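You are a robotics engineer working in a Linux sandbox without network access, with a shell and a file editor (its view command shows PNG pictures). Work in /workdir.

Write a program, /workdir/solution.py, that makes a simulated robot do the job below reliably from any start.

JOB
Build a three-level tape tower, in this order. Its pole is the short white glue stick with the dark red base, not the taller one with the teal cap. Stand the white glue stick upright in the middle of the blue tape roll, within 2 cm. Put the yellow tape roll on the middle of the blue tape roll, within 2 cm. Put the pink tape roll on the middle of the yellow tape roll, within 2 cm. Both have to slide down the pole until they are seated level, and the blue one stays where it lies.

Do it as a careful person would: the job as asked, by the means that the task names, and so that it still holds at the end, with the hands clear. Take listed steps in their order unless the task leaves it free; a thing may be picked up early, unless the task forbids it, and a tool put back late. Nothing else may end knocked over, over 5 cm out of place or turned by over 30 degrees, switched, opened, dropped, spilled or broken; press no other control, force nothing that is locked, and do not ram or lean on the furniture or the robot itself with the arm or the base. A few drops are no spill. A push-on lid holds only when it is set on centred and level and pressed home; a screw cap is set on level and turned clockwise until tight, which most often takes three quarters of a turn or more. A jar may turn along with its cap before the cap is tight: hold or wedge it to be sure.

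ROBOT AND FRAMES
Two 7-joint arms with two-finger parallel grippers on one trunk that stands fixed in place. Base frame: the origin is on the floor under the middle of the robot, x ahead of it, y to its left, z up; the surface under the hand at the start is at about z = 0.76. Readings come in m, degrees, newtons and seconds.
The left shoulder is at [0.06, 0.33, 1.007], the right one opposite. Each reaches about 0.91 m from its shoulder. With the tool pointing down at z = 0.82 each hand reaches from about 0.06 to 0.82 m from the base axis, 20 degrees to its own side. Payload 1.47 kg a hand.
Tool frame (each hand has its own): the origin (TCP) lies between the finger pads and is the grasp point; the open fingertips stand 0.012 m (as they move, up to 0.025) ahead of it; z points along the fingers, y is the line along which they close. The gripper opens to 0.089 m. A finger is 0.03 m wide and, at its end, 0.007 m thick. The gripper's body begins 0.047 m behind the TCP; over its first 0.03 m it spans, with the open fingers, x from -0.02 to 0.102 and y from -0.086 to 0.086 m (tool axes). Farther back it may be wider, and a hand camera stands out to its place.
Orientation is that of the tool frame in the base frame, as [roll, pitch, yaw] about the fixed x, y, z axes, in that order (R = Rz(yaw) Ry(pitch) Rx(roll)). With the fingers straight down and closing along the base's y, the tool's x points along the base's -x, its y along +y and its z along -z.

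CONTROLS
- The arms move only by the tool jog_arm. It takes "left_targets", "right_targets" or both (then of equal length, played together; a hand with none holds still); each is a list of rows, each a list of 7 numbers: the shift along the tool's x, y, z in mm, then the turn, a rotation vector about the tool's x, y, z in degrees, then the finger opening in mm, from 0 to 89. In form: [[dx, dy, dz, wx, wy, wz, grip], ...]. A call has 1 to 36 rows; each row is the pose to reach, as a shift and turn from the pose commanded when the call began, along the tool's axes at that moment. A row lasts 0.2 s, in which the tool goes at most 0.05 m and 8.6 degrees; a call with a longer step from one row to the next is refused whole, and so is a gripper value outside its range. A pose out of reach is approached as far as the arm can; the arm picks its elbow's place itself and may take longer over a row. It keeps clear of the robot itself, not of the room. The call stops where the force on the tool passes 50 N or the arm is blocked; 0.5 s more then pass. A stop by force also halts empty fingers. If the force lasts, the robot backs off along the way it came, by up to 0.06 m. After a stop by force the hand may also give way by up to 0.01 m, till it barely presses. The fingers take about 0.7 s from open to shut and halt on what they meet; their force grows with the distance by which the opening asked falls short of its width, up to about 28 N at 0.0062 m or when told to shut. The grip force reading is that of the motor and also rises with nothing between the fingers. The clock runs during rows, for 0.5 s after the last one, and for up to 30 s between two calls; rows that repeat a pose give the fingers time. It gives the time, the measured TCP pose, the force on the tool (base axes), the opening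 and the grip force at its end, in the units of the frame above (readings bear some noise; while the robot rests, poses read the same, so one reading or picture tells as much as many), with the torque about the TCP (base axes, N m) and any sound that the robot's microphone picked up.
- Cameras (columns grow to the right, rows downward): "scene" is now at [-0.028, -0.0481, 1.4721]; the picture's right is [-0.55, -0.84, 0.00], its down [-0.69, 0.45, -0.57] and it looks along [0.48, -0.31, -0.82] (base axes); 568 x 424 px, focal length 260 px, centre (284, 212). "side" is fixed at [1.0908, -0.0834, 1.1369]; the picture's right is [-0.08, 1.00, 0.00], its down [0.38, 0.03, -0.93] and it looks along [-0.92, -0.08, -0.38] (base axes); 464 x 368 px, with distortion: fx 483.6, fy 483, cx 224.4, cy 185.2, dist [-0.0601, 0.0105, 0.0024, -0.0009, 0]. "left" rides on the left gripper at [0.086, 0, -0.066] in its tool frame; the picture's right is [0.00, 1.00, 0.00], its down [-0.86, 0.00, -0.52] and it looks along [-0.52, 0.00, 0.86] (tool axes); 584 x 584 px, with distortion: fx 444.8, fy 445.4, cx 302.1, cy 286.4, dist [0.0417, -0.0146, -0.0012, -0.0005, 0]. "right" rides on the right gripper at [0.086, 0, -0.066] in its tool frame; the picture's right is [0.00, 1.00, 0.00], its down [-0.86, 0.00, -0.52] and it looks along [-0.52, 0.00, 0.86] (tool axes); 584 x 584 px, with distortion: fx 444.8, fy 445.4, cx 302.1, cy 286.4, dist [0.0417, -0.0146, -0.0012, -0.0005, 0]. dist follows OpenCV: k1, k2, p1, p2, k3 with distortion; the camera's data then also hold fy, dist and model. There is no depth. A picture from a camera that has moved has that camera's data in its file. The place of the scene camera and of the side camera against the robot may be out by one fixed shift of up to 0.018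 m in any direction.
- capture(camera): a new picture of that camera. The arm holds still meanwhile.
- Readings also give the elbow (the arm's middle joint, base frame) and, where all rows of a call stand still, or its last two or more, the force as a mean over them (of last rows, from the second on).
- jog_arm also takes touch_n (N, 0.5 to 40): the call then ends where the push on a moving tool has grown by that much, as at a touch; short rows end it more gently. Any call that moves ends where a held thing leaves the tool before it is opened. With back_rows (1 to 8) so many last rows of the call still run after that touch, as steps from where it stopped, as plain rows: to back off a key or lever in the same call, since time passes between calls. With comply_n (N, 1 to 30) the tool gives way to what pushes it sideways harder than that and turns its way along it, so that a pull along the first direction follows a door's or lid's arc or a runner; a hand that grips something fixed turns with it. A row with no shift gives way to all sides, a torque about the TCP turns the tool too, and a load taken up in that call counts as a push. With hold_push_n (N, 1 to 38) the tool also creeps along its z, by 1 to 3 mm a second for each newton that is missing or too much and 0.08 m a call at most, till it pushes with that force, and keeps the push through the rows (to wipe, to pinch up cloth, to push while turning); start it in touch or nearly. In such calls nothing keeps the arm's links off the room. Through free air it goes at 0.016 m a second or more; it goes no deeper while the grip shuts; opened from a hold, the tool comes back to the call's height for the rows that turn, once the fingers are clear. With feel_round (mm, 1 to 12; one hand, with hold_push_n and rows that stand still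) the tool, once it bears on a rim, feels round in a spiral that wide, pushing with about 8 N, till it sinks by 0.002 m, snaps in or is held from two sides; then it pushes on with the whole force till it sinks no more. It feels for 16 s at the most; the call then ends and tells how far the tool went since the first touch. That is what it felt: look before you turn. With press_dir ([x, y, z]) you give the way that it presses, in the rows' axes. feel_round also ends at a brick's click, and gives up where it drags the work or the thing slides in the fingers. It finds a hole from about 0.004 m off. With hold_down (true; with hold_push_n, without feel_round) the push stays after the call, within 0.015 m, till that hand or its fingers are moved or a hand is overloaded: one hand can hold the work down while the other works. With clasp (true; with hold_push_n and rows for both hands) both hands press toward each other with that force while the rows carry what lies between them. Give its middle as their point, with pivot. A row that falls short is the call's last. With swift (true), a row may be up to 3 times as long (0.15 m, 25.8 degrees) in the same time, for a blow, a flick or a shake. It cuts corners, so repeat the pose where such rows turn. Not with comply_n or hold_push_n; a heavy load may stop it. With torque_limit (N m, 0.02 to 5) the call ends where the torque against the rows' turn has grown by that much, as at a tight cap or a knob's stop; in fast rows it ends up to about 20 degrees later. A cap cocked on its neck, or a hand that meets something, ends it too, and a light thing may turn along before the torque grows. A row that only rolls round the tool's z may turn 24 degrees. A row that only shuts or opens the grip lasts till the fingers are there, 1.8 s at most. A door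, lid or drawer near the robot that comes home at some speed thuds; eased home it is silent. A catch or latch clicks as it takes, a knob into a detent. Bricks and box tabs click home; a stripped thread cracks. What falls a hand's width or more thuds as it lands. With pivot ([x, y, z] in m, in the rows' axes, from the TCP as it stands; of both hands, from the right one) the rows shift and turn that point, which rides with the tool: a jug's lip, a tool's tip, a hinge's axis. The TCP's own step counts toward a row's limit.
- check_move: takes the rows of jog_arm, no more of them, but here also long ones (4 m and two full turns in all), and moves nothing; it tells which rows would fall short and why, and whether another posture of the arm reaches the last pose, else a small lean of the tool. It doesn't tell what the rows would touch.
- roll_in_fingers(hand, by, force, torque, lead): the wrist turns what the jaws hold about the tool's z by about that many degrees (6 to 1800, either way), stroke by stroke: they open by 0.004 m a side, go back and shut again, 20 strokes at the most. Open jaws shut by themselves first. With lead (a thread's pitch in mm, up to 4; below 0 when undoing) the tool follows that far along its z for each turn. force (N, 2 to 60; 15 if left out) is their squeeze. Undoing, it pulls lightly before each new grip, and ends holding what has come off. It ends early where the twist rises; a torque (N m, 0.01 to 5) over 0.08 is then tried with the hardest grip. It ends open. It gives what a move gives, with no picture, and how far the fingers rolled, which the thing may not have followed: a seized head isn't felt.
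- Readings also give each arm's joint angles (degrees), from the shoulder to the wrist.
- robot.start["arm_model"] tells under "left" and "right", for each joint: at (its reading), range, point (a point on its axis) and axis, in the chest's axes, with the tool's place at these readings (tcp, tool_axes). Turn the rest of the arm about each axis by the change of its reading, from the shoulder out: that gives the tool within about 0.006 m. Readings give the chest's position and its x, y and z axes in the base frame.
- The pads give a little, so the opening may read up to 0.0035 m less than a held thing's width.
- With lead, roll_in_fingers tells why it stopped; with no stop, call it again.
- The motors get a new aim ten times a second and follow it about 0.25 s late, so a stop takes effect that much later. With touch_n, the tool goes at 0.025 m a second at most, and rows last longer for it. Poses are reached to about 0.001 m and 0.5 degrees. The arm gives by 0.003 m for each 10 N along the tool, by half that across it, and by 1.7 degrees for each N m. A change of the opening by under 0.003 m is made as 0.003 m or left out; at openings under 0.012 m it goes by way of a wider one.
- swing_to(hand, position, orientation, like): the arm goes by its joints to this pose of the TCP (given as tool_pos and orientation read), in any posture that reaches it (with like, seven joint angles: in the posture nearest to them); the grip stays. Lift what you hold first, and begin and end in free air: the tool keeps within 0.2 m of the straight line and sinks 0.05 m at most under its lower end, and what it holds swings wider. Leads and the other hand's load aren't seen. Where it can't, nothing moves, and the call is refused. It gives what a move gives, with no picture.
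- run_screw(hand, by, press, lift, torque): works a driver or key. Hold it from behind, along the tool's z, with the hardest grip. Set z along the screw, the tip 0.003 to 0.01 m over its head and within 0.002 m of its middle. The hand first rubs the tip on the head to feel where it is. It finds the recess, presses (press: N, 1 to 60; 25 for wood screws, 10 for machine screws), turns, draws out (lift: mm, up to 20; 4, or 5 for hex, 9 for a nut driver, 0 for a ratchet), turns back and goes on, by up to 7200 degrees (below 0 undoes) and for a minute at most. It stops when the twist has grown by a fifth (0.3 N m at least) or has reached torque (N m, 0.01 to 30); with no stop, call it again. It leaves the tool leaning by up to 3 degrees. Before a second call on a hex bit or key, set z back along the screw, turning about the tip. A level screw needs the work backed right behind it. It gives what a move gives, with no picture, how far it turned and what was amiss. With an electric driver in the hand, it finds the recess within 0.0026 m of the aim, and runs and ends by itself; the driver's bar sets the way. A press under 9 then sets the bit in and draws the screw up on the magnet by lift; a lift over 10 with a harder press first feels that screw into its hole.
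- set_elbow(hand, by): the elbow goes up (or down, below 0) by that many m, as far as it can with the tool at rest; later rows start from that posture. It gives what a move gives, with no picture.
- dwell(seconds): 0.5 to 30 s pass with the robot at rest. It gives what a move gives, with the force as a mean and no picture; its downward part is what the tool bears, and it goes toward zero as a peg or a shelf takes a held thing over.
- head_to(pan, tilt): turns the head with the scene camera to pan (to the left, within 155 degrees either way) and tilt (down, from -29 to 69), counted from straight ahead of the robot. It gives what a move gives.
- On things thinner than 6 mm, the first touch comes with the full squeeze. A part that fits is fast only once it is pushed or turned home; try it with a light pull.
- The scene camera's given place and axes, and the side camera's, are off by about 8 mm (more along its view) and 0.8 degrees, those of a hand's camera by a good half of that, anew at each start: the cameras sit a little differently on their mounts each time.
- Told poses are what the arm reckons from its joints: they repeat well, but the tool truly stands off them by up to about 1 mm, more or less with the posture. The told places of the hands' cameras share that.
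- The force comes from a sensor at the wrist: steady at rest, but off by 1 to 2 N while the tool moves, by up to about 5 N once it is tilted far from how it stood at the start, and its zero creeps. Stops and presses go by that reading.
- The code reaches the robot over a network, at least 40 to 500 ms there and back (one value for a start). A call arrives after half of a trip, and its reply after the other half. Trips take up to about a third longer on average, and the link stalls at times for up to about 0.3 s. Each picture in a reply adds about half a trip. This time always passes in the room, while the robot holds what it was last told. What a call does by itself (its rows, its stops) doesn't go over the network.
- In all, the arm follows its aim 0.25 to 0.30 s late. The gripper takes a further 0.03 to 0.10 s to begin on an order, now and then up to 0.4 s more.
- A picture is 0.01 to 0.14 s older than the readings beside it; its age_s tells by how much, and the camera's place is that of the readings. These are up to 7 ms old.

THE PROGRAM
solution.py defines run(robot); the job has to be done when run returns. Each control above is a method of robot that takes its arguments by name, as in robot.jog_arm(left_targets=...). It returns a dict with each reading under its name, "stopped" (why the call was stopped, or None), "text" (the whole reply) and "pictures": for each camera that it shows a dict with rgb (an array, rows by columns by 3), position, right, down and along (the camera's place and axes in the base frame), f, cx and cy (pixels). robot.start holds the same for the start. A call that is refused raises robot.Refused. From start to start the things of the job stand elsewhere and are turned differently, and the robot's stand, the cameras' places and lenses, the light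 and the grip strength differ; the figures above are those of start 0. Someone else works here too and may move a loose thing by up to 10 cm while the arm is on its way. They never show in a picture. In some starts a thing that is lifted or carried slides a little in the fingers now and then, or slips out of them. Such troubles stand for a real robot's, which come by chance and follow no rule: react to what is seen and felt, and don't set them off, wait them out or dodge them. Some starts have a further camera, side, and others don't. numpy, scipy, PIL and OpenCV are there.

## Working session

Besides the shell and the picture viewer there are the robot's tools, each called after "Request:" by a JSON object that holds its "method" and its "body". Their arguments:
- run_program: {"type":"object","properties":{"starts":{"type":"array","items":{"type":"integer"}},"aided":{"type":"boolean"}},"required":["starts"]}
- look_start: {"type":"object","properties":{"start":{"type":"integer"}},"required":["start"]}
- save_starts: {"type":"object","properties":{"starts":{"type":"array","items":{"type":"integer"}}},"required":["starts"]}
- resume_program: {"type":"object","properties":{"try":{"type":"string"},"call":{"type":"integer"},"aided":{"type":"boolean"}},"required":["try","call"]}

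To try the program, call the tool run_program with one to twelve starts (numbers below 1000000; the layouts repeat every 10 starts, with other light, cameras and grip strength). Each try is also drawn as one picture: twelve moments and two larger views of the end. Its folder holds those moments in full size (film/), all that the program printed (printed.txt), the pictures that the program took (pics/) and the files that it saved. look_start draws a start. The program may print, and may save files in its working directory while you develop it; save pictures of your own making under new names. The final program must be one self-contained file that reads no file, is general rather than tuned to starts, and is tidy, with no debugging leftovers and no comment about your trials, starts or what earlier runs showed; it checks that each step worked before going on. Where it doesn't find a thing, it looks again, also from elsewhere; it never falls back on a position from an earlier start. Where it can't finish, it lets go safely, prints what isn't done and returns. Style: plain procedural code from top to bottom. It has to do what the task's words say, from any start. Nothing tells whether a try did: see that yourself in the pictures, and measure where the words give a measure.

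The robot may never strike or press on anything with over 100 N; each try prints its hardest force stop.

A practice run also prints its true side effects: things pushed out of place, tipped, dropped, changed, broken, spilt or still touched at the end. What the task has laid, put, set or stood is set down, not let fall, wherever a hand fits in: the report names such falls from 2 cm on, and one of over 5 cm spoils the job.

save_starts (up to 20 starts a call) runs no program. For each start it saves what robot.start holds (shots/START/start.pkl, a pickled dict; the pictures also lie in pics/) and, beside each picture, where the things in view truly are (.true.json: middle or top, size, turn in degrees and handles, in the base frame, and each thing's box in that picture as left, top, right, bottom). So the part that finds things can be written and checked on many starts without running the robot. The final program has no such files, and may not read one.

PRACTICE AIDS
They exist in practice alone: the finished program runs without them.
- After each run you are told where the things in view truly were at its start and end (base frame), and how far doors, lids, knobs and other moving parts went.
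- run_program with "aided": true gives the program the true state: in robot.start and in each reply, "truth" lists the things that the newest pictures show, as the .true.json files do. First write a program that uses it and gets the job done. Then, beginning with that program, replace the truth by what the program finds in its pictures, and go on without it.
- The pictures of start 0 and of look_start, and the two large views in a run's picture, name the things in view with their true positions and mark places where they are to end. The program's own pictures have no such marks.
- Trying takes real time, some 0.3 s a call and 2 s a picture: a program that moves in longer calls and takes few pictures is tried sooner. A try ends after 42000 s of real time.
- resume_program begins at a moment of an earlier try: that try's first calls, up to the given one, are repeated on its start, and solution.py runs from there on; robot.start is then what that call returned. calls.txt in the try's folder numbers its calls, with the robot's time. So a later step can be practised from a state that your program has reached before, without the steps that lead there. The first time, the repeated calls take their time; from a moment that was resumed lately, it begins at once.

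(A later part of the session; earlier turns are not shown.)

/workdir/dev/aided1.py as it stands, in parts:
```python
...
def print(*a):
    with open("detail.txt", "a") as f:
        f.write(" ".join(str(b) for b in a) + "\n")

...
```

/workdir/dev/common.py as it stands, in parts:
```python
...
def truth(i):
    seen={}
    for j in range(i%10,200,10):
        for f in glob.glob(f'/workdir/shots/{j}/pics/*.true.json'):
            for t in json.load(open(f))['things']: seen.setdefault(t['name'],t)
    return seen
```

```bash
cd /workdir && ls -la . dev runs && cat dev/part_head.py && cat dev/part_see.py
```

```text
.:
total 40
drwxr-xr-x  8 agent agent 4096 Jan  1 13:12 .
drwxr-xr-x 22 root  root  4096 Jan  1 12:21 ..
drwxr-xr-x  2 agent agent 4096 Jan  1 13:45 dev
drwxr-xr-x  2 agent agent 4096 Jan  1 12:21 pics
drwxr-xr-x 15 agent agent 4096 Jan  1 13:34 runs
drwxr-xr-x 22 agent agent 4096 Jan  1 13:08 shots
-rw-r--r--  1 agent agent 8059 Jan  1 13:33 solution.py
drwxr-xr-x  3 agent agent 4096 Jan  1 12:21 start0
drwxr-xr-x  2 agent agent 4096 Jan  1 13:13 view

dev:
total 76
drwxr-xr-x 2 agent agent  4096 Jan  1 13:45 .
drwxr-xr-x 8 agent agent  4096 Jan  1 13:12 ..
-rw-r--r-- 1 agent agent  8059 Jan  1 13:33 aided1.py
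-rw-r--r-- 1 agent agent   336 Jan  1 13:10 common.py
-rw-r--r-- 1 agent agent  1087 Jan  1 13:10 crops.py
-rw-r--r-- 1 agent agent  1293 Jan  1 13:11 lib0.py
-rw-r--r-- 1 agent agent  1579 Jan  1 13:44 mounts.pkl
-rw-r--r-- 1 agent agent  1029 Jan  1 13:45 part_head.py
-rw-r--r-- 1 agent agent 12078 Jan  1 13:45 part_see.py
-rw-r--r-- 1 agent agent   699 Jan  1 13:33 sheet.py
-rw-r--r-- 1 agent agent  1885 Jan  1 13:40 stats.py
-rw-r--r-- 1 agent agent   563 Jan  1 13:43 t2.py
-rw-r--r-- 1 agent agent  2287 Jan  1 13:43 t3.py
-rw-r--r-- 1 agent agent  1110 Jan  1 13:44 t4.py
-rw-r--r-- 1 agent agent  2485 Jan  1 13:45 t5.py
-rw-r--r-- 1 agent agent  2502 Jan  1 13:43 t_see.py

runs:
total 60
drwxr-xr-x 15 agent agent 4096 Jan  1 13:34 .
drwxr-xr-x  8 agent agent 4096 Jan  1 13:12 ..
drwxr-xr-x  4 agent agent 4096 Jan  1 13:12 002_start0
drwxr-xr-x  4 agent agent 4096 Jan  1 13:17 003_start9
drwxr-xr-x  4 agent agent 4096 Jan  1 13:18 004_start9
drwxr-xr-x  4 agent agent 4096 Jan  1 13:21 005_start9
drwxr-xr-x  4 agent agent 4096 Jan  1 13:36 006_start0
drwxr-xr-x  4 agent agent 4096 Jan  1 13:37 006_start1
drwxr-xr-x  4 agent agent 4096 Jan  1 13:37 006_start2
drwxr-xr-x  4 agent agent 4096 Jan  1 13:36 006_start3
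drwxr-xr-x  4 agent agent 4096 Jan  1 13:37 006_start4
drwxr-xr-x  4 agent agent 4096 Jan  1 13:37 006_start5
drwxr-xr-x  4 agent agent 4096 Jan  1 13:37 006_start6
drwxr-xr-x  4 agent agent 4096 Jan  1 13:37 006_start7
drwxr-xr-x  4 agent agent 4096 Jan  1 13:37 006_start8
"""Builds a tape tower: the glue stick into the blue roll, then the yellow and the pink roll over it.

Lengths are in metres and angles in degrees. A thing's pose is a pair: the middle of its
underside and its axis. A hand's attitude is a heading (the side its camera is on) and a tilt
(how far the fingers lean toward that side).
"""
import cv2
import numpy as np
from scipy.optimize import least_squares
from scipy.spatial.transform import Rotation

UP = np.array([0.0, 0.0, 1.0])
SIDE = {"left": 1.0, "right": -1.0}
NOMINAL_TABLE = 0.76

ROLL_RADIUS, CORE_RADIUS, HOLE_RADIUS, ROLL_HEIGHT = 0.0212, 0.017, 0.0152, 0.015
STICK_RADIUS, MOUTH_RADIUS = 0.0095, 0.0074
BAND_HEIGHT, BODY_HEIGHT, SCREW_HEIGHT, STICK_HEIGHT = 0.0093, 0.060, 0.073, 0.074
ROLLS = ("blue", "yellow", "pink", "green")

# Colours as log(red / green) and log(blue / green) against the white of the table.
TINTS = {"blue": (-0.36, 0.10), "yellow": (0.28, -0.76), "pink": (0.26, -0.05),
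         "green": (-0.28, -0.10), "red": (0.62, -0.18)}

state = {}


# ---------------------------------------------------------------- pictures

def unit(vectors):
    return vectors / np.maximum(np.linalg.norm(vectors, axis=-1, keepdims=True), 1e-9)


def tint_map(chroma, name):
    """How much each pixel has the named colour, from 0 to 1."""
    size = np.hypot(*TINTS[name])
    a, b = TINTS[name] / size
    strength = (chroma[0] * a + chroma[1] * b) / size
    stray = chroma[0] * b - chroma[1] * a
    hue = np.exp(-0.5 * (stray / (0.04 + 0.16 * size)) ** 2)
    if name == "red":
        return (hue * np.clip((strength - 0.15) / 0.7, 0, 1)).astype(np.float32)
    excess = np.clip(strength - 1.5, 0, None) / 0.3
    return (hue * np.clip(strength, 0, 1) * np.exp(-0.5 * excess ** 2)).astype(np.float32)


def make_view(picture, hand):
    """Turns a hand camera's picture into colour maps, with the camera's corrected pose."""
    rgb = picture["rgb"].astype(np.float32)
    some = rgb[::4, ::4].reshape(-1, 3)
    white = np.median(some[some.sum(1) >= np.percentile(some.sum(1), 70)], axis=0)
    log = np.log(cv2.GaussianBlur(rgb, (0, 0), 0.7) / white + 0.03)
    chroma = [cv2.GaussianBlur(log[..., k] - log[..., 1], (0, 0), 0.7) for k in (0, 2)]
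    view = {name: tint_map(chroma, name) for name in TINTS}
    view["light"] = log.mean(2)
    view["colour"] = np.hypot(*chroma)
    view["lens"] = np.array([[picture["f"], 0, picture["cx"]],
                             [0, picture.get("fy", picture["f"]), picture["cy"]], [0, 0, 1]])
    view["dist"] = np.array(picture.get("dist", np.zeros(5)), float)
    view["told"] = (np.array(picture["position"]),
                    np.array([picture["right"], picture["down"], picture["along"]]))
    view["eye"], view["axes"] = corrected(view["told"], state["mount"].get(hand, np.zeros(6)))
    return view


def corrected(told, mount):
    """A camera's place and axes, given its mount's shift and turn in the camera's own frame."""
    eye, axes = told
    return eye + mount[:3] @ axes, Rotation.from_rotvec(mount[3:]).as_matrix() @ axes


def pixels(view, points):
    local = ((points - view["eye"]) @ view["axes"].T).astype(np.float32)
    depth = np.maximum(local[..., 2], 1e-3)
    x, y = np.clip(local[..., 0] / depth, -1.2, 1.2), np.clip(local[..., 1] / depth, -1.2, 1.2)
    k1, k2, p1, p2, k3 = view["dist"].tolist()
    (fx, _, cx), (_, fy, cy), _ = view["lens"].tolist()
    r2 = x * x + y * y
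    gain = 1 + r2 * (k1 + r2 * (k2 + r2 * k3))
    return (cx + fx * (x * gain + 2 * p1 * x * y + p2 * (r2 + 2 * x * x)),
            cy + fy * (y * gain + p1 * (r2 + 2 * y * y) + 2 * p2 * x * y))


def sample(view, channel, points):
    """The values of a map where a table of points appears; NaN outside the picture."""
    return cv2.remap(view[channel], *pixels(view, points), cv2.INTER_LINEAR, borderValue=np.nan)


def cast(view, pixel, height):
    """The point at this height that is seen at a pixel."""
    x, y = cv2.undistortPoints(np.array([[pixel]], float), view["lens"], view["dist"])[0, 0]
    ray = np.array([x, y, 1.0]) @ view["axes"]
    return view["eye"] + ray * (height - view["eye"][2]) / min(ray[2], -1e-3)


def patches(view, name, least, most, strength=0.45):
    """The middle pixels of the patches of a colour whose area on the table is within bounds."""
    _, _, stats, middles = cv2.connectedComponentsWithStats((view[name] > strength).astype(np.uint8))
    found = []
    for k in 1 + np.argsort(-stats[1:, 4])[:60]:
        spot = cast(view, middles[k], state["table"])
        area = stats[k, 4] * ((spot - view["eye"]) @ view["axes"][2] / view["lens"][0, 0]) ** 2
        if least < area < most and spot[0] > 0.2 and np.hypot(*spot[:2]) < 1.1:
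            found.append(middles[k])
    return found


# ---------------------------------------------------------------- fitting shapes

def circle(view, feet, axes, height, radius, angles):
    """Points and tangents of a circle about each pose's axis; angle 0 faces the camera."""
    across = unit(np.cross(axes, view["eye"] - feet) + 1e-8)[:, None]
    toward = np.cross(across, axes[:, None])
    cos, sin = np.cos(np.radians(angles))[:, None], np.sin(np.radians(angles))[:, None]
    middles = feet[:, None] + axes[:, None] * np.reshape(height, (-1, 1))
    return middles + radius * (toward * cos + across * sin), across * cos - toward * sin


def step_across(view, channel, points, tangents):
    """How much higher a map is just inside an outline than just outside it."""
    rays = points - view["eye"]
    width = np.maximum(0.0003, 1.3 * np.linalg.norm(rays, axis=-1, keepdims=True) / view["lens"][0, 0])
    out = unit(np.cross(rays, tangents)) * width
    return np.nan_to_num(sample(view, channel, points - out) - sample(view, channel, points + out))


def flank_steps(view, channel, feet, axes, heights):
    """The steps of a map across the stick's two long sides at these heights."""
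    sides = np.repeat([1, -1], len(heights))
    points, _ = circle(view, feet, axes, np.tile(heights, 2), STICK_RADIUS, 87 * sides)
    return step_across(view, channel, points, axes[:, None] * sides[:, None])


def mean_on(view, channel, points):
    return np.nan_to_num(sample(view, channel, points)).mean(1)


def roll_score(view, name, feet, axes):
    """How well a roll of this colour at each pose explains the picture; near 1 at the best."""
    around, near = np.arange(0, 360, 12), np.arange(-66, 67, 12)
    top = (view, feet, axes, ROLL_HEIGHT)
    face = (mean_on(view, name, circle(*top, (CORE_RADIUS + ROLL_RADIUS) / 2, around)[0])
            - mean_on(view, name, circle(*top, HOLE_RADIUS - 0.002, around)[0]))
    core = -step_across(view, name, *circle(*top, CORE_RADIUS, around)).mean(1)
    back = step_across(view, name, *circle(*top, ROLL_RADIUS, np.arange(90, 271, 12))).mean(1)
    front = step_across(view, name, *circle(view, feet, axes, 0.0, ROLL_RADIUS, near)).mean(1)
    hole = np.clip(-step_across(view, "light", *circle(*top, HOLE_RADIUS, near + 180)), -0.6, 0.6).mean(1)
    return 0.3 * face + 0.35 * core + 0.25 * back + 0.1 * front + 0.3 * hole


def mouth_score(view, feet, axes):
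    """Evidence of the stick's open top: a dark mouth in a bright rim, with a red screw."""
    around = np.arange(0, 360, 15)
    rim = circle(view, feet, axes, STICK_HEIGHT, MOUTH_RADIUS, around)
    rim = np.tanh(-step_across(view, "light", *rim) / 0.25).mean(1)
    top = (view, feet, axes, SCREW_HEIGHT)
    screw = (mean_on(view, "red", circle(*top, 0.0008, around[::4])[0])
             - 2 * mean_on(view, "red", circle(*top, 0.004, np.arange(60, 301, 30))[0]))
    facing = np.sum(unit(view["eye"] - feet - STICK_HEIGHT * axes) * axes, axis=1)
    return np.clip((facing - 0.15) / 0.25, 0, 1) * (0.65 * rim + 0.35 * screw)


def band_score(view, feet, axes):
    """Evidence of the stick's red base under a colourless, light body."""
    near = np.arange(-66, 67, 12)
    wall = (view, feet, axes)
    lower = step_across(view, "red", *circle(*wall, 0.0, STICK_RADIUS, near)).mean(1)
    upper = -step_across(view, "red", *circle(*wall, BAND_HEIGHT, STICK_RADIUS, near)).mean(1)
    middle = mean_on(view, "red", circle(*wall, BAND_HEIGHT / 2, STICK_RADIUS, near)[0])
    ends = flank_steps(view, "red", feet, axes, np.linspace(0.002, BAND_HEIGHT - 0.002, 3)).mean(1)
    body = circle(*wall, np.linspace(0.013, 0.022, 4), STICK_RADIUS, [-30, 30, -10, 10])[0]
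    stained = np.clip(mean_on(view, "colour", body) - 0.15, 0, 0.5)
    return 0.3 * lower + 0.3 * upper + 0.2 * middle + 0.3 * ends - stained


def thing_score(view, name, feet, axes):
    if name != "stick":
        return roll_score(view, name, feet, axes)
    flanks = flank_steps(view, "light", feet, axes, np.linspace(0.012, BODY_HEIGHT - 0.003, 10))
    flanks = np.abs(np.tanh(flanks / 0.15).reshape(len(feet), 4, 5).mean(2)).mean(1)
    return 0.5 * mouth_score(view, feet, axes) + 0.5 * band_score(view, feet, axes) + 0.15 * flanks


def grid(*ranges):
    return np.stack(np.meshgrid(*ranges, indexing="ij"), -1).reshape(-1, len(ranges))


def best_fit(score, poses_of, guesses, rounds=8):
    """Breeds the best rows of parameters among the guesses; gives the winner's pose and score."""
    random = np.random.default_rng(0)
    marks = np.concatenate([score(*poses_of(part)) for part in np.array_split(guesses, len(guesses) // 3000 + 1)])
    for _ in range(rounds):
        keep = np.argsort(-marks)[:20]
        guesses, marks = guesses[keep], marks[keep]
        parent, a, b, c, d = random.integers(len(keep), size=(5, 100))
        young = (guesses[parent // 3] + random.normal(0, 0.4, (100, 1)) * (guesses[a] - guesses[b])
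                 + random.normal(0, 0.2, (100, 1)) * (guesses[c] - guesses[d]))
        guesses, marks = np.vstack([guesses, young]), np.concatenate([marks, score(*poses_of(young))])
    feet, axes = poses_of(guesses[[marks.argmax()]])
    return (feet[0], axes[0]), float(marks.max())


def fit_upright(score, seeds, span, pitch):
    """The best upright pose near any of the seeds, at that seed's height."""
    steps = np.arange(-span, span + 1e-6, pitch)
    guesses = (np.array(seeds)[:, None] + grid(steps, steps, [0.0])).reshape(-1, 3)
    return best_fit(score, lambda rows: (rows, np.tile(UP, (len(rows), 1))), guesses)


def find_roll(view, name, level=0, near=None):
    """The pose of a roll that lies flat on so many other rolls, or None."""
    top = state["table"] + (level + 1) * ROLL_HEIGHT
    seeds = [cast(view, pixel, top) - ROLL_HEIGHT * UP for pixel in patches(view, name, 1.5e-4, 4e-3)[:6]]
    if near is not None:
        seeds = [s for s in seeds if np.hypot(*(s - near)[:2]) < 0.04] + [np.array([*near[:2], top - ROLL_HEIGHT])]
    if not seeds:
        return None
    pose, mark = fit_upright(lambda *poses: roll_score(view, name, *poses), seeds, 0.012, 0.002)
    state["mark"] = mark
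    return pose if mark > 0.4 else None


def find_standing_stick(view):
    seeds = []
    for pixel in patches(view, "red", 2e-6, 4e-4) + patches(view, "red", 2e-6, 1e-4, 0.15):
        seeds.append(cast(view, pixel, state["table"] + SCREW_HEIGHT) - SCREW_HEIGHT * UP)
        band = cast(view, pixel, state["table"] + BAND_HEIGHT / 2) - BAND_HEIGHT / 2 * UP
        seeds.append(band + 0.007 * unit((band - view["eye"]) * [1, 1, 0]))
    if not seeds:
        return None
    pose, mark = fit_upright(lambda *poses: thing_score(view, "stick", *poses), seeds, 0.003, 0.001)
    state["mark"] = (mark, mouth_score(view, pose[0][None], pose[1][None])[0], band_score(view, pose[0][None], pose[1][None])[0])
    return pose


def find_pole_top(view, tower):
    """Where the stick's top is, if it stands or leans at the tower; otherwise None."""
    foot = np.array([*tower[:2], state["table"]])
    (foot, _), mark = fit_upright(lambda *poses: mouth_score(view, *poses), [foot], 0.036, 0.001)
    state["mark"] = mark
    return foot + STICK_HEIGHT * UP if mark > 0.5 else None


def find_held(view, name, tool, expected):
    """The pose of a held thing in the tool's frame, or None; it may have slid or swivelled."""
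    tcp, turn = tool
    foot, axis = expected
    half = height_of(name) / 2
    pitch = np.arctan2(axis[0], -axis[2])

    def poses_of(rows):
        axes = unit(np.column_stack([np.sin(pitch + rows[:, 3]), rows[:, 4], -np.cos(pitch + rows[:, 3])]))
        middles = foot + half * axis + rows[:, :1] * axis + rows[:, 1:2] * np.cross(axis, [0, 1, 0])
        middles[:, 1] = rows[:, 2]
        return tcp + (middles - half * axes) @ turn.T, axes @ turn.T

    random = np.random.default_rng(0)
    guesses = random.normal(0, [0.003, 0.003, 0.0008, 0.06, 0.01], (7000, 5))
    guesses[2000:] = random.uniform([-half - 0.008, -0.012, -0.002, -0.45, -0.04],
                                    [0.006, 0.012, 0.002, 0.45, 0.04], (5000, 5))
    (foot, axis), mark = best_fit(lambda *poses: thing_score(view, name, *poses), poses_of, guesses, rounds=25)
    state["mark"] = mark
    return ((foot - tcp) @ turn, axis @ turn) if mark > 0.35 else None


def height_of(name):
    return STICK_HEIGHT if name == "stick" else ROLL_HEIGHT
```

```bash
cd /workdir && cat dev/aided1.py
```

```text
import pickle
import numpy as np
from scipy.spatial.transform import Rotation

UP = np.array([0.0, 0.0, 1.0])
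TABLE = 0.76
ROLL_H = 0.015
STICK_H = 0.074
SIDE = {"left": 1.0, "right": -1.0}
S = {}
NAMES = {"stick": "empty glue stick", "blue": "blue washi tape", "yellow": "yellow washi tape", "pink": "pink washi tape", "green": "green washi tape"}

def print(*a):
    with open("detail.txt", "a") as f:
        f.write(" ".join(str(b) for b in a) + "\n")

def note(reply):
    S["reply"].update(reply)
    for t in reply.get("truth", []):
        S["truth"][t["name"]] = t
    return reply

def true(name):
    return np.array(S["truth"][NAMES[name]]["centre"][:2])

def tool_pose(hand):
    r = S["reply"]
    return np.array(r[hand + "_tool_pos"]), Rotation.from_euler("xyz", r[hand + "_orientation"], degrees=True).as_matrix()

def shoulder(hand):
    return np.array([0.06, 0.33 * SIDE[hand], 1.007])

def azimuth(hand, p):
    d = np.asarray(p)[:2] - shoulder(hand)[:2]
    return np.degrees(np.arctan2(d[1], d[0]))

def frame(heading, tilt):
    return Rotation.from_euler("ZYX", [heading, -tilt, 180], degrees=True).as_matrix()

def attitude(hand):
    p, R = tool_pose(hand)
    heading = np.degrees(np.arctan2(R[0, 1], -R[1, 1]))
    wrist = SIDE[hand] * S["reply"][hand + "_joint angles"][6] + azimuth(hand, p)
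    heading += 360 * round((wrist - heading) / 360)
    return heading, np.degrees(np.arctan2(R[2, 0], -R[2, 2]))

def stretch(hand, p, heading, tilt):
    z = frame(heading, tilt)[:, 2]
    d = p - 0.247 * z - shoulder(hand)
    along = d @ z
    return np.hypot(np.linalg.norm(d - along * z) - 0.076, along)

def tip_reach(opening):
    return np.interp(opening, [0, 0.019, 0.045, 0.060, 0.075, 0.089], [0.0243, 0.0254, 0.0236, 0.0214, 0.0175, 0.0124])

def move(hand, p, heading=None, tilt=None, step=0.03, turn=7.5, rest=1, **guard):
    h0, t0 = attitude(hand)
    heading = h0 if heading is None else heading
    tilt = t0 if tilt is None else tilt
    for _ in range(6):
        p0, R = tool_pose(hand)
        h0, t0 = attitude(hand)
        n = int(max(1, np.ceil(np.linalg.norm(p - p0) / step), np.ceil(np.hypot(heading - h0, tilt - t0) / turn)))
        count = min(n, 20 if abs(heading - h0) > 150 else 34)
        rows = []
        for part in np.arange(1, count + 1) / n:
            Q = frame(h0 + (heading - h0) * part, t0 + (tilt - t0) * part)
            rows.append([*(R.T @ (p - p0) * part * 1000), *Rotation.from_matrix(R.T @ Q).as_rotvec(degrees=True), S["grip"][hand] * 1000])
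        rows += rows[-1:] * rest
        r = note(S["robot"].jog_arm(**{hand + "_targets": np.array(rows).tolist()}, **guard))
        if r["stopped"] or count == n:
            break
    q, Q = tool_pose(hand)
    print(f"  {r['time_s']} {hand} to {np.round(p,4)} h{heading:.0f} t{tilt:.0f} err {np.round((q-p)*1000,1)} {np.degrees(Rotation.from_matrix(Q.T@frame(heading,tilt)).magnitude()):.1f} j {np.round(r[hand+'_joint angles']).astype(int)} o {r[hand+'_opening']} f {r[hand+'_grasp_force']} F {r[hand+'_ft_force']} {(r['stopped'] or '')[:120]} {[ (k,v) for k,v in r.items() if 'sound' in k or 'hear' in k or 'micro' in k]}")
    S.setdefault('texts',[]).append(r['text'])
    return not r["stopped"]

def grip(hand, opening):
    S["grip"][hand] = opening
    r = note(S["robot"].jog_arm(**{hand + "_targets": [[0, 0, 0, 0, 0, 0, opening * 1000]] * 2}))
    print("  grip", opening, r[hand + "_opening"], r[hand + "_grasp_force"], r[hand + "_ft_force"])

def snap(hand, tag):
    r = note(S["robot"].capture(camera=hand))
    S["log"].append(dict(tag=tag, hand=hand, pic=r["pictures"][hand], pose=tool_pose(hand), truth=r["truth"], opening=S["reply"][hand + "_opening"]))
    print(" snap", tag, [(n, t["centre"], t["tilt"]) for n in NAMES for t in r["truth"] if t["name"] == NAMES[n] and n in tag])

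def at(xy, z):
    return np.array([xy[0], xy[1], z])

def park(hand):
    p = np.array([0.40, 0.46 * SIDE[hand], 1.0])
    q, _ = tool_pose(hand)
    if np.linalg.norm(p - q) > 0.01:
        move(hand, p, azimuth(hand, p), 0, step=0.045)

def tcp_offset(name, heading, tilt):
    R = frame(heading, tilt)
    corner = 0.015 * np.sin(np.radians(abs(tilt)))
    if name == "stick":
        return UP * (0.034) - R[:, 2] * tip_reach(0.019) + R[:, 0] * 0.012 * np.sin(np.radians(tilt))
    return UP * (0.002 + corner) - R[:, 2] * tip_reach(0.045) + np.array([np.cos(np.radians(heading)), np.sin(np.radians(heading)), 0]) * corner

def run(robot):
    S.update(robot=robot, truth={}, grip={"left": 0.089, "right": 0.089}, log=[], reply={})
    note(robot.start)
    try:
        job()
    finally:
        pickle.dump(S["log"], open("log.pkl", "wb"))
        pickle.dump(S["texts"], open("texts.pkl", "wb"))

def job():
    for hand in SIDE:
        p, _ = tool_pose(hand)
        q = np.array([0.42, 0.28 * SIDE[hand], 1.03])
        move(hand, q, azimuth(hand, q), 0)
    for hand in SIDE:
        move(hand, np.array([0.58, 0.17 * SIDE[hand], 1.07]), 0, 31)
        snap(hand, "survey")
        park(hand)
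    calibrated = set()
    for level, name in enumerate(["stick", "yellow", "pink"]):
        plans = []
        for hand in SIDE:
            for tilt in (0, 10, 15, 20, 25, 30):
                worst = max(stretch(hand, at(xy, z) + tcp_offset(name, azimuth(hand, xy), tilt), azimuth(hand, xy), tilt) for xy in (true(name), true("blue")) for z in (0.76, 0.86))
                if worst < 0.625:
                    plans.append((tilt + worst, hand, tilt))
        _, hand, tilt = min(plans)
        print(name, hand, tilt)
        park("left" if hand == "right" else "right")
        S["grip"][hand] = 0.089
        if hand not in calibrated:
            calibrated.add(hand)
            ref = min(["blue", "yellow", "pink"], key=lambda n: np.linalg.norm(true(n) - shoulder(hand)[:2]))
            xy = true(ref)
            az = azimuth(hand, xy)
            for b, t, z, off in [(-100, 0, 0.90, 0), (-40, 0, 0.97, -0.04), (0, 25, 0.90, -0.02), (80, 0, 0.89, 0)]:
                move(hand, at(xy + off * np.array([np.cos(np.radians(az)), np.sin(np.radians(az))]), z), az + b, t)
                snap(hand, "calib " + ref)
        width = 0.019 if name == "stick" else 0.045
        xy = true(name)
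        heading = azimuth(hand, xy)
        off = tcp_offset(name, heading, tilt)
        move(hand, at(xy, 0.90) + off * [1, 1, 0], heading, tilt)
        snap(hand, "hover " + name)
        xy = true(name)
        S["grip"][hand] = width + (0.03 if name == "stick" else 0.018)
        move(hand, at(xy, TABLE + (0.06 if name == "stick" else 0.035)) + off, heading, tilt)
        snap(hand, "near " + name)
        xy = true(name)
        move(hand, at(xy, TABLE + (0.06 if name == "stick" else 0.035)) + off, heading, tilt)
        move(hand, at(xy, TABLE) + off, heading, tilt, step=0.005, touch_n=4)
        snap(hand, "around " + name)
        grip(hand, width - 0.008)
        lift = 0.035 if name == "stick" else 0.09
        move(hand, at(xy, TABLE + lift) + off, heading, tilt, step=0.015)
        snap(hand, "lifted " + name)
        goal = true("blue")
        heading = azimuth(hand, goal)
        off = tcp_offset(name, heading, tilt)
        back = -0.04 * np.array([np.cos(np.radians(heading)), np.sin(np.radians(heading)), 0])
        move(hand, at(goal, TABLE + lift) + off + back, heading, tilt, step=0.02)
        snap(hand, "before blue " + name)
        goal = true("blue")
        move(hand, at(goal, TABLE + lift) + off, heading, tilt, step=0.02)
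        snap(hand, "over blue " + name)
        seat = TABLE + level * ROLL_H
        move(hand, at(goal, seat + 0.005) + off, heading, tilt, step=0.004, touch_n=2)
        snap(hand, "down blue " + name)
        move(hand, at(goal, seat - 0.005) + off, heading, tilt, step=0.001, touch_n=2, rest=0)
        grip(hand, width + 0.02)
        move(hand, at(goal, 0.89) + off * [1, 1, 0], heading, tilt, step=0.015)
        S["grip"][hand] = 0.089
        move(hand, at(goal, 0.90) + off * [1, 1, 0], heading, tilt)
        snap(hand, "done blue " + name)
```

```bash
cd /workdir && cat dev/t_see.py && cat dev/t5.py && cat dev/sheet.py && cat dev/common.py
```

```text
import pickle,glob,sys,time
exec(open('/workdir/dev/part_head.py').read()+open('/workdir/dev/part_see.py').read())
state.update(mount={},table=0.76)
def tr(e,n):
    t=[t for t in e['truth'] if t['name'].startswith({'stick':'empty'}.get(n,n+' washi'))]
    return t[0] if t else None
def solve_mount(sights,prior=0.003):
    names=sorted({n for _,n,_ in sights})
    def res(x):
        out=[x[:3]/.005,x[3:6]/.01,[x[6]/prior]]
        for told,n,local in sights:
            k=7+2*names.index(n); eye,axes=corrected(told,x[:6])
            miss=axes@(np.array([x[k],x[k+1],.76+x[6]+ROLL_HEIGHT])-eye)-local
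            ray=unit(local); al=miss@ray
            out+= [(miss-al*ray)/.0003,[al/(.015*np.linalg.norm(local))]]
        return np.concatenate(out)
    x0=np.concatenate([np.zeros(7)]+[[ (t[0]+l@t[1])[:2] for t,m,l in sights if m==n][0] for n in names])
    r=least_squares(res,x0,x_scale=.001,loss='soft_l1')
    return r.x,names,res(r.x)[7:].reshape(-1,4)
def calib(L,hand,tags=('calib','survey'),verbose=False):
    state['mount']={}; sights=[]
    for e in L:
        if e['hand']!=hand or e['tag'].split()[0] not in tags: continue
        v=make_view(e['pic'],hand)
        for n in ROLLS:
            p=find_roll(v,n)
            if p is None: continue
            top=p[0]+ROLL_HEIGHT*UP; ray=unit(top-v['eye'])
            g=grid(*[np.linspace(-.001,.001,3)]*2,np.linspace(-.012,.012,9))
            pose,m=best_fit(lambda *q:roll_score(v,n,*q),lambda r:(p[0]+r*[1,1,0]+r[:,2:]*ray,np.tile(UP,(len(r),1))),g,rounds=12)
            if m>.55: sights.append((v['told'],n,v['axes']@(pose[0]+ROLL_HEIGHT*UP-v['eye'])))
    if len(sights)<4: return None
    return solve_mount(sights)
if __name__=='__main__':
  M={}
  for f in sorted(glob.glob('../runs/00[56]*/log.pkl')):
    L=pickle.load(open(f,'rb'))
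    for hand in SIDE:
        if not any(e['hand']==hand and 'calib' in e['tag'] for e in L): continue
        t=time.time(); got=calib(L,hand)
        if got is None: continue
        x,names,r=got
        T={n:[tr(e,n) for e in L if tr(e,n)][0]['centre'][:2] for n in names}
        err=[np.round((x[7+2*k:9+2*k]-T[n])*1000,1).tolist() for k,n in enumerate(names)]
        print(f[12:18],hand[0],'t',np.round(x[:3]*1000,1),'r',np.round(np.degrees(x[3:6]),2),'tab',round(x[6]*1000,1),'n',len(r),'max',np.round(np.linalg.norm(r[:,:3],axis=1).max()*.3,2),'dep%',np.round(r[:,3].mean()*1.5,1),err,round(time.time()-t,1))
        M[f,hand]=x[:6]
  pickle.dump(M,open('mounts.pkl','wb'))
from t_see import *
import collections
M=pickle.load(open('mounts.pkl','rb'))
R=collections.defaultdict(list); t0=time.time()
for f in sorted(glob.glob('../runs/00[56]*/log.pkl')):
    L=pickle.load(open(f,'rb')); placed=False
    for e in L:
        if (f,e['hand']) not in M: continue
        state['mount']={e['hand']:M[f,e['hand']]}
        k=e['tag'].split()
        if k[0]=='lifted': placed=True
        if k[0]=='calib': continue
        v=make_view(e['pic'],e['hand']); p,Q=e['pose']; n=k[-1]
        if not placed and tr(e,'stick'):
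            t=np.array(tr(e,'stick')['centre'])-[0,0,.037]
            u,w=pixels(v,np.array([t,t+UP*.074])); vis=(u.min()>15 and u.max()<570 and w.min()>15 and (w.max()<360 or(abs(u-300).max()<140 and w.max()<560)))
            state['mark']=(0,0,0); q=find_standing_stick(v)
            err=np.linalg.norm(q[0]-t)*1000 if q else 999
            R['stand',k[0],'vis' if vis else 'out','hit' if err<5 else 'miss'].append((*state['mark'],err))
        if k[0]=='around':
            t=np.array(tr(e,n)['centre']); t[2]=.76; exp=((t-p)@Q,UP@Q)
        if k[0] in('lifted','before','over'):
            T=tr(e,n); t1=time.time(); h=find_held(v,n,e['pose'],exp)
            if h is None: R['held',n,'none'].append((state['mark'],)); continue
            c=h[0]+h[1]*height_of(n)/2; d=(c-(np.array(T['centre'])+[0,0,0 if n=='stick' else .0005]-p)@Q)*1000
            lean=np.degrees(np.arccos((Q@h[1])[2]))
            R['held',n].append((state['mark'],*d,lean-T['tilt'],time.time()-t1))
        if k[0] in('before','over','done') and '7' not in f[12:18]:
            b=np.array(tr(e,'blue')['centre']); lv={'stick':0,'yellow':0,'pink':1}[n] if k[0]!='done' else {'stick':0,'yellow':1,'pink':2}[n]
            top=ROLLS[lv]; state['mark']=0; q=find_roll(v,top,lv,near=b); m=state['mark']
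            R['top',k[0],top+('*' if n=='stick' else '')].append((m,np.hypot(*(q[0]-tr(e,top)['centre'])[:2])*1000 if q else 99))
            if (n!='stick' and k[0]!='over') or k[0]=='done':
                q=find_pole_top(v,b); R['pole',k[0]].append((state['mark'],np.hypot(*(q-tr(e,'stick')['centre'])[:2])*1000 if q is not None else 99))
            elif k[0]=='before':
                q=find_pole_top(v,b); R['nopole',].append((state['mark'],))
np.set_printoptions(suppress=True,linewidth=200)
for k in sorted(R):
    a=np.array(R[k]); print(*k,len(a),'min',a.min(0).round(2),'med',np.median(a,0).round(2),'max',a.max(0).round(2))
print(time.time()-t0)
import sys,pickle,cv2,numpy as np
def sheet(items,out,size=350,cols=4):
    ims=[]
    for tag,rgb in items:
        im=cv2.resize(np.ascontiguousarray(rgb[...,::-1]),(size,size),interpolation=cv2.INTER_AREA if rgb.shape[0]>size else cv2.INTER_CUBIC)
        cv2.putText(im,tag,(3,14),0,.45,(0,0,255),1,cv2.LINE_AA); ims.append(im)
    while len(ims)%cols: ims.append(np.zeros_like(ims[0]))
    cv2.imwrite(out,np.vstack([np.hstack(ims[i:i+cols]) for i in range(0,len(ims),cols)]))
if __name__=='__main__':
    L=pickle.load(open(sys.argv[1]+'/log.pkl','rb'))
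    idx=[int(a) for a in sys.argv[2].split(',')]
    sheet([(f"{i} {L[i]['tag']}",L[i]['pic']['rgb']) for i in idx],'/workdir/view/a.png')
import pickle,json,glob,numpy as np
def start(i): return pickle.load(open(f'/workdir/shots/{i}/start.pkl','rb'))
def truth(i):
    seen={}
    for j in range(i%10,200,10):
        for f in glob.glob(f'/workdir/shots/{j}/pics/*.true.json'):
            for t in json.load(open(f))['things']: seen.setdefault(t['name'],t)
    return seen
```

```bash
cd /workdir && python3 dev/sheet.py runs/006_start3 0,1,6,7,8,9,10,11,12,13,14,18,19,20,26,27 && python3 - <<'E'
import sys; sys.path.insert(0,'dev')
from common import *
for i in range(10):
    print('---',i)
    for n,t in truth(i).items():
        print('  ',n,t.get('centre'),t.get('size'))
E
```

```text
--- 0
   empty glue stick [0.588, -0.257, 0.797] [0.019, 0.019, 0.074]
   yellow washi tape [0.519, -0.156, 0.767] [0.045, 0.045, 0.017]
   blue washi tape [0.628, -0.16, 0.767] [0.045, 0.045, 0.017]
   pink washi tape [0.436, -0.076, 0.767] [0.045, 0.045, 0.017]
   green washi tape [0.57, 0.075, 0.767] [0.045, 0.045, 0.017]
   teal ink pad lid [0.707, -0.331, 0.773] [0.076, 0.076, 0.012]
   teal ink pad [0.707, -0.331, 0.767] [0.076, 0.076, 0.014]
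   coral ink pad lid [0.712, -0.232, 0.773] [0.076, 0.076, 0.012]
   coral ink pad [0.712, -0.232, 0.767] [0.076, 0.076, 0.014]
   white craft table None [1.56, 0.88]
   ink blending tool [0.72, -0.15, 0.797] [0.033, 0.033, 0.074]
   black ink pad lid [0.716, -0.435, 0.773] [0.076, 0.076, 0.012]
   black ink pad [0.716, -0.435, 0.767] [0.076, 0.076, 0.014]
   paste spatula [0.791, -0.072, 0.769] [0.189, 0.024, 0.019]
--- 1
   empty glue stick [0.756, -0.033, 0.797] [0.019, 0.019, 0.074]
   white craft table None [1.56, 0.88]
   yellow washi tape [0.559, 0.258, 0.767] [0.045, 0.045, 0.017]
   blue washi tape [0.617, -0.078, 0.767] [0.045, 0.045, 0.017]
   pink washi tape [0.518, -0.038, 0.767] [0.045, 0.045, 0.017]
   green washi tape [0.67, 0.34, 0.767] [0.045, 0.045, 0.017]
   ink blending tool [0.82, -0.15, 0.797] [0.033, 0.033, 0.074]
   coral ink pad lid [0.812, -0.232, 0.773] [0.076, 0.076, 0.012]
--- 2
   empty glue stick [0.575, 0.0, 0.797] [0.019, 0.019, 0.074]
   white craft table None [1.56, 0.88]
   yellow washi tape [0.68, 0.194, 0.767] [0.045, 0.045, 0.017]
   blue washi tape [0.491, 0.173, 0.767] [0.045, 0.045, 0.017]
   pink washi tape [0.496, -0.029, 0.767] [0.045, 0.045, 0.017]
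   green washi tape [0.62, 0.335, 0.767] [0.045, 0.045, 0.017]
   ink blending tool [0.77, -0.2, 0.797] [0.033, 0.033, 0.074]
   coral ink pad lid [0.762, -0.282, 0.773] [0.076, 0.076, 0.012]
   coral ink pad [0.762, -0.282, 0.767] [0.076, 0.076, 0.014]
--- 3
   empty glue stick [0.722, 0.013, 0.797] [0.019, 0.019, 0.074]
   white craft table None [1.56, 0.88]
   yellow washi tape [0.659, 0.199, 0.767] [0.045, 0.045, 0.017]
   blue washi tape [0.681, 0.098, 0.767] [0.045, 0.045, 0.017]
   pink washi tape [0.472, -0.087, 0.767] [0.045, 0.045, 0.017]
   green washi tape [0.483, 0.22, 0.767] [0.045, 0.045, 0.017]
   jar lid [0.785, 0.423, 0.809] [0.063, 0.062, 0.013]
   texture paste jar [0.785, 0.423, 0.786] [0.06, 0.06, 0.052]
   leaf stencil [0.84, 0.271, 0.761] None
   tall verse card [0.848, 0.267, 0.761] None
   striped binder page [0.852, 0.266, 0.761] None
   heart print wing cutout [0.7, 0.531, 0.761] None
   small lace butterfly [0.715, 0.54, 0.762] None
   rainbow binder page [0.855, 0.121, 0.761] None
   seven-leaf sprig cutout [0.709, 0.558, 0.762] None
   word strip [0.807, 0.501, 0.762] None
   ink blending tool [0.72, -0.15, 0.797] [0.033, 0.033, 0.074]
   coral ink pad lid [0.712, -0.232, 0.773] [0.076, 0.076, 0.012]
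   coral ink pad [0.712, -0.232, 0.767] [0.076, 0.076, 0.014]
   teal ink pad lid [0.707, -0.331, 0.773] [0.076, 0.076, 0.012]
   paste spatula [0.791, -0.072, 0.769] [0.189, 0.024, 0.019]
   teal ink pad [0.707, -0.331, 0.767] [0.076, 0.076, 0.014]
--- 4
   empty glue stick [0.67, -0.096, 0.797] [0.019, 0.019, 0.074]
   white craft table None [1.56, 0.88]
   yellow washi tape [0.536, -0.009, 0.767] [0.045, 0.045, 0.017]
   blue washi tape [0.504, -0.127, 0.767] [0.045, 0.045, 0.017]
   pink washi tape [0.462, 0.04, 0.767] [0.045, 0.045, 0.017]
   green washi tape [0.62, 0.174, 0.767] [0.045, 0.045, 0.017]
   ink blending tool [0.77, -0.15, 0.797] [0.033, 0.033, 0.074]
   coral ink pad lid [0.762, -0.232, 0.773] [0.076, 0.076, 0.012]
   coral ink pad [0.762, -0.232, 0.767] [0.076, 0.076, 0.014]
   teal ink pad lid [0.757, -0.331, 0.773] [0.076, 0.076, 0.012]
   teal ink pad [0.757, -0.331, 0.767] [0.076, 0.076, 0.014]
--- 5
   empty glue stick [0.735, 0.228, 0.797] [0.019, 0.019, 0.074]
   white craft table None [1.56, 0.88]
   yellow washi tape [0.69, 0.074, 0.767] [0.045, 0.045, 0.017]
   blue washi tape [0.596, -0.217, 0.767] [0.045, 0.045, 0.017]
   pink washi tape [0.526, -0.128, 0.767] [0.045, 0.045, 0.017]
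   teal ink pad lid [0.757, -0.281, 0.773] [0.076, 0.076, 0.012]
   teal ink pad [0.757, -0.281, 0.767] [0.076, 0.076, 0.014]
   coral ink pad lid [0.762, -0.182, 0.773] [0.076, 0.076, 0.012]
   coral ink pad [0.762, -0.182, 0.767] [0.076, 0.076, 0.014]
   black ink pad lid [0.766, -0.385, 0.773] [0.076, 0.076, 0.012]
   ink blending tool [0.77, -0.1, 0.797] [0.033, 0.033, 0.074]
   black ink pad [0.766, -0.385, 0.767] [0.076, 0.076, 0.014]
   amen stamp [0.838, -0.262, 0.771] [0.045, 0.035, 0.023]
   heart print wing cutout [0.75, 0.581, 0.761] None
   seven-leaf sprig cutout [0.759, 0.608, 0.762] None
   small lace butterfly [0.765, 0.59, 0.762] None
--- 6
   empty glue stick [0.683, 0.156, 0.797] [0.019, 0.019, 0.074]
   white craft table None [1.56, 0.88]
   yellow washi tape [0.614, 0.336, 0.767] [0.045, 0.045, 0.017]
   blue washi tape [0.418, 0.124, 0.767] [0.045, 0.045, 0.017]
   pink washi tape [0.592, -0.092, 0.767] [0.045, 0.045, 0.017]
   green washi tape [0.57, 0.223, 0.767] [0.045, 0.045, 0.017]
   ink blending tool [0.72, -0.1, 0.797] [0.033, 0.033, 0.074]
   coral ink pad lid [0.712, -0.182, 0.773] [0.076, 0.076, 0.012]
   coral ink pad [0.712, -0.182, 0.767] [0.076, 0.076, 0.014]
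   teal ink pad lid [0.707, -0.281, 0.773] [0.076, 0.076, 0.012]
   paste spatula [0.792, -0.022, 0.769] [0.189, 0.024, 0.019]
   teal ink pad [0.707, -0.281, 0.767] [0.076, 0.076, 0.014]
   amen stamp [0.788, -0.262, 0.771] [0.045, 0.035, 0.023]
   jar lid [0.785, 0.473, 0.809] [0.063, 0.062, 0.013]
   heart stamp [0.838, -0.222, 0.771] [0.045, 0.035, 0.023]
   black ink pad lid [0.716, -0.385, 0.773] [0.076, 0.076, 0.012]
   black ink pad [0.716, -0.385, 0.767] [0.076, 0.076, 0.014]
--- 7
   empty glue stick [0.615, 0.185, 0.797] [0.019, 0.019, 0.074]
   white craft table None [1.56, 0.88]
   yellow washi tape [0.459, 0.317, 0.767] [0.045, 0.045, 0.017]
   blue washi tape [0.502, 0.169, 0.767] [0.045, 0.045, 0.017]
   pink washi tape [0.432, -0.014, 0.767] [0.045, 0.045, 0.017]
   green washi tape [0.538, 0.27, 0.767] [0.045, 0.045, 0.017]
   ink blending tool [0.72, -0.1, 0.797] [0.033, 0.033, 0.074]
   coral ink pad lid [0.712, -0.182, 0.773] [0.076, 0.076, 0.012]
   coral ink pad [0.712, -0.182, 0.767] [0.076, 0.076, 0.014]
   paste spatula [0.792, -0.022, 0.769] [0.189, 0.024, 0.019]
   teal ink pad lid [0.707, -0.281, 0.773] [0.076, 0.076, 0.012]
   teal ink pad [0.707, -0.281, 0.767] [0.076, 0.076, 0.014]
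--- 8
   empty glue stick [0.646, -0.218, 0.797] [0.019, 0.019, 0.074]
   white craft table None [1.56, 0.88]
   yellow washi tape [0.472, 0.18, 0.767] [0.045, 0.045, 0.017]
   blue washi tape [0.712, 0.008, 0.767] [0.045, 0.045, 0.017]
   pink washi tape [0.493, 0.038, 0.767] [0.045, 0.045, 0.017]
   ink blending tool [0.77, -0.15, 0.797] [0.033, 0.033, 0.074]
   coral ink pad lid [0.762, -0.232, 0.773] [0.076, 0.076, 0.012]
   coral ink pad [0.762, -0.232, 0.767] [0.076, 0.076, 0.014]
   teal ink pad lid [0.757, -0.331, 0.773] [0.076, 0.076, 0.012]
   teal ink pad [0.757, -0.331, 0.767] [0.076, 0.076, 0.014]
   green washi tape [0.62, 0.152, 0.767] [0.045, 0.045, 0.017]
   amen stamp [0.838, -0.312, 0.771] [0.045, 0.035, 0.023]
   paste spatula [0.841, -0.072, 0.769] [0.189, 0.024, 0.019]
   black ink pad lid [0.766, -0.435, 0.773] [0.076, 0.076, 0.012]
   black ink pad [0.766, -0.435, 0.767] [0.076, 0.076, 0.014]
   heart stamp [0.888, -0.272, 0.771] [0.045, 0.035, 0.023]
   jar lid [0.835, 0.423, 0.809] [0.063, 0.062, 0.013]
--- 9
   empty glue stick [0.782, 0.144, 0.797] [0.019, 0.019, 0.074]
   white craft table None [1.56, 0.88]
   yellow washi tape [0.555, 0.347, 0.767] [0.045, 0.045, 0.017]
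   blue washi tape [0.712, 0.007, 0.767] [0.045, 0.045, 0.017]
   pink washi tape [0.631, -0.175, 0.767] [0.045, 0.045, 0.017]
   green washi tape [0.67, 0.286, 0.767] [0.045, 0.045, 0.017]
   ink blending tool [0.82, -0.15, 0.797] [0.033, 0.033, 0.074]
   coral ink pad lid [0.812, -0.232, 0.773] [0.076, 0.076, 0.012]
   coral ink pad [0.812, -0.232, 0.767] [0.076, 0.076, 0.014]
```

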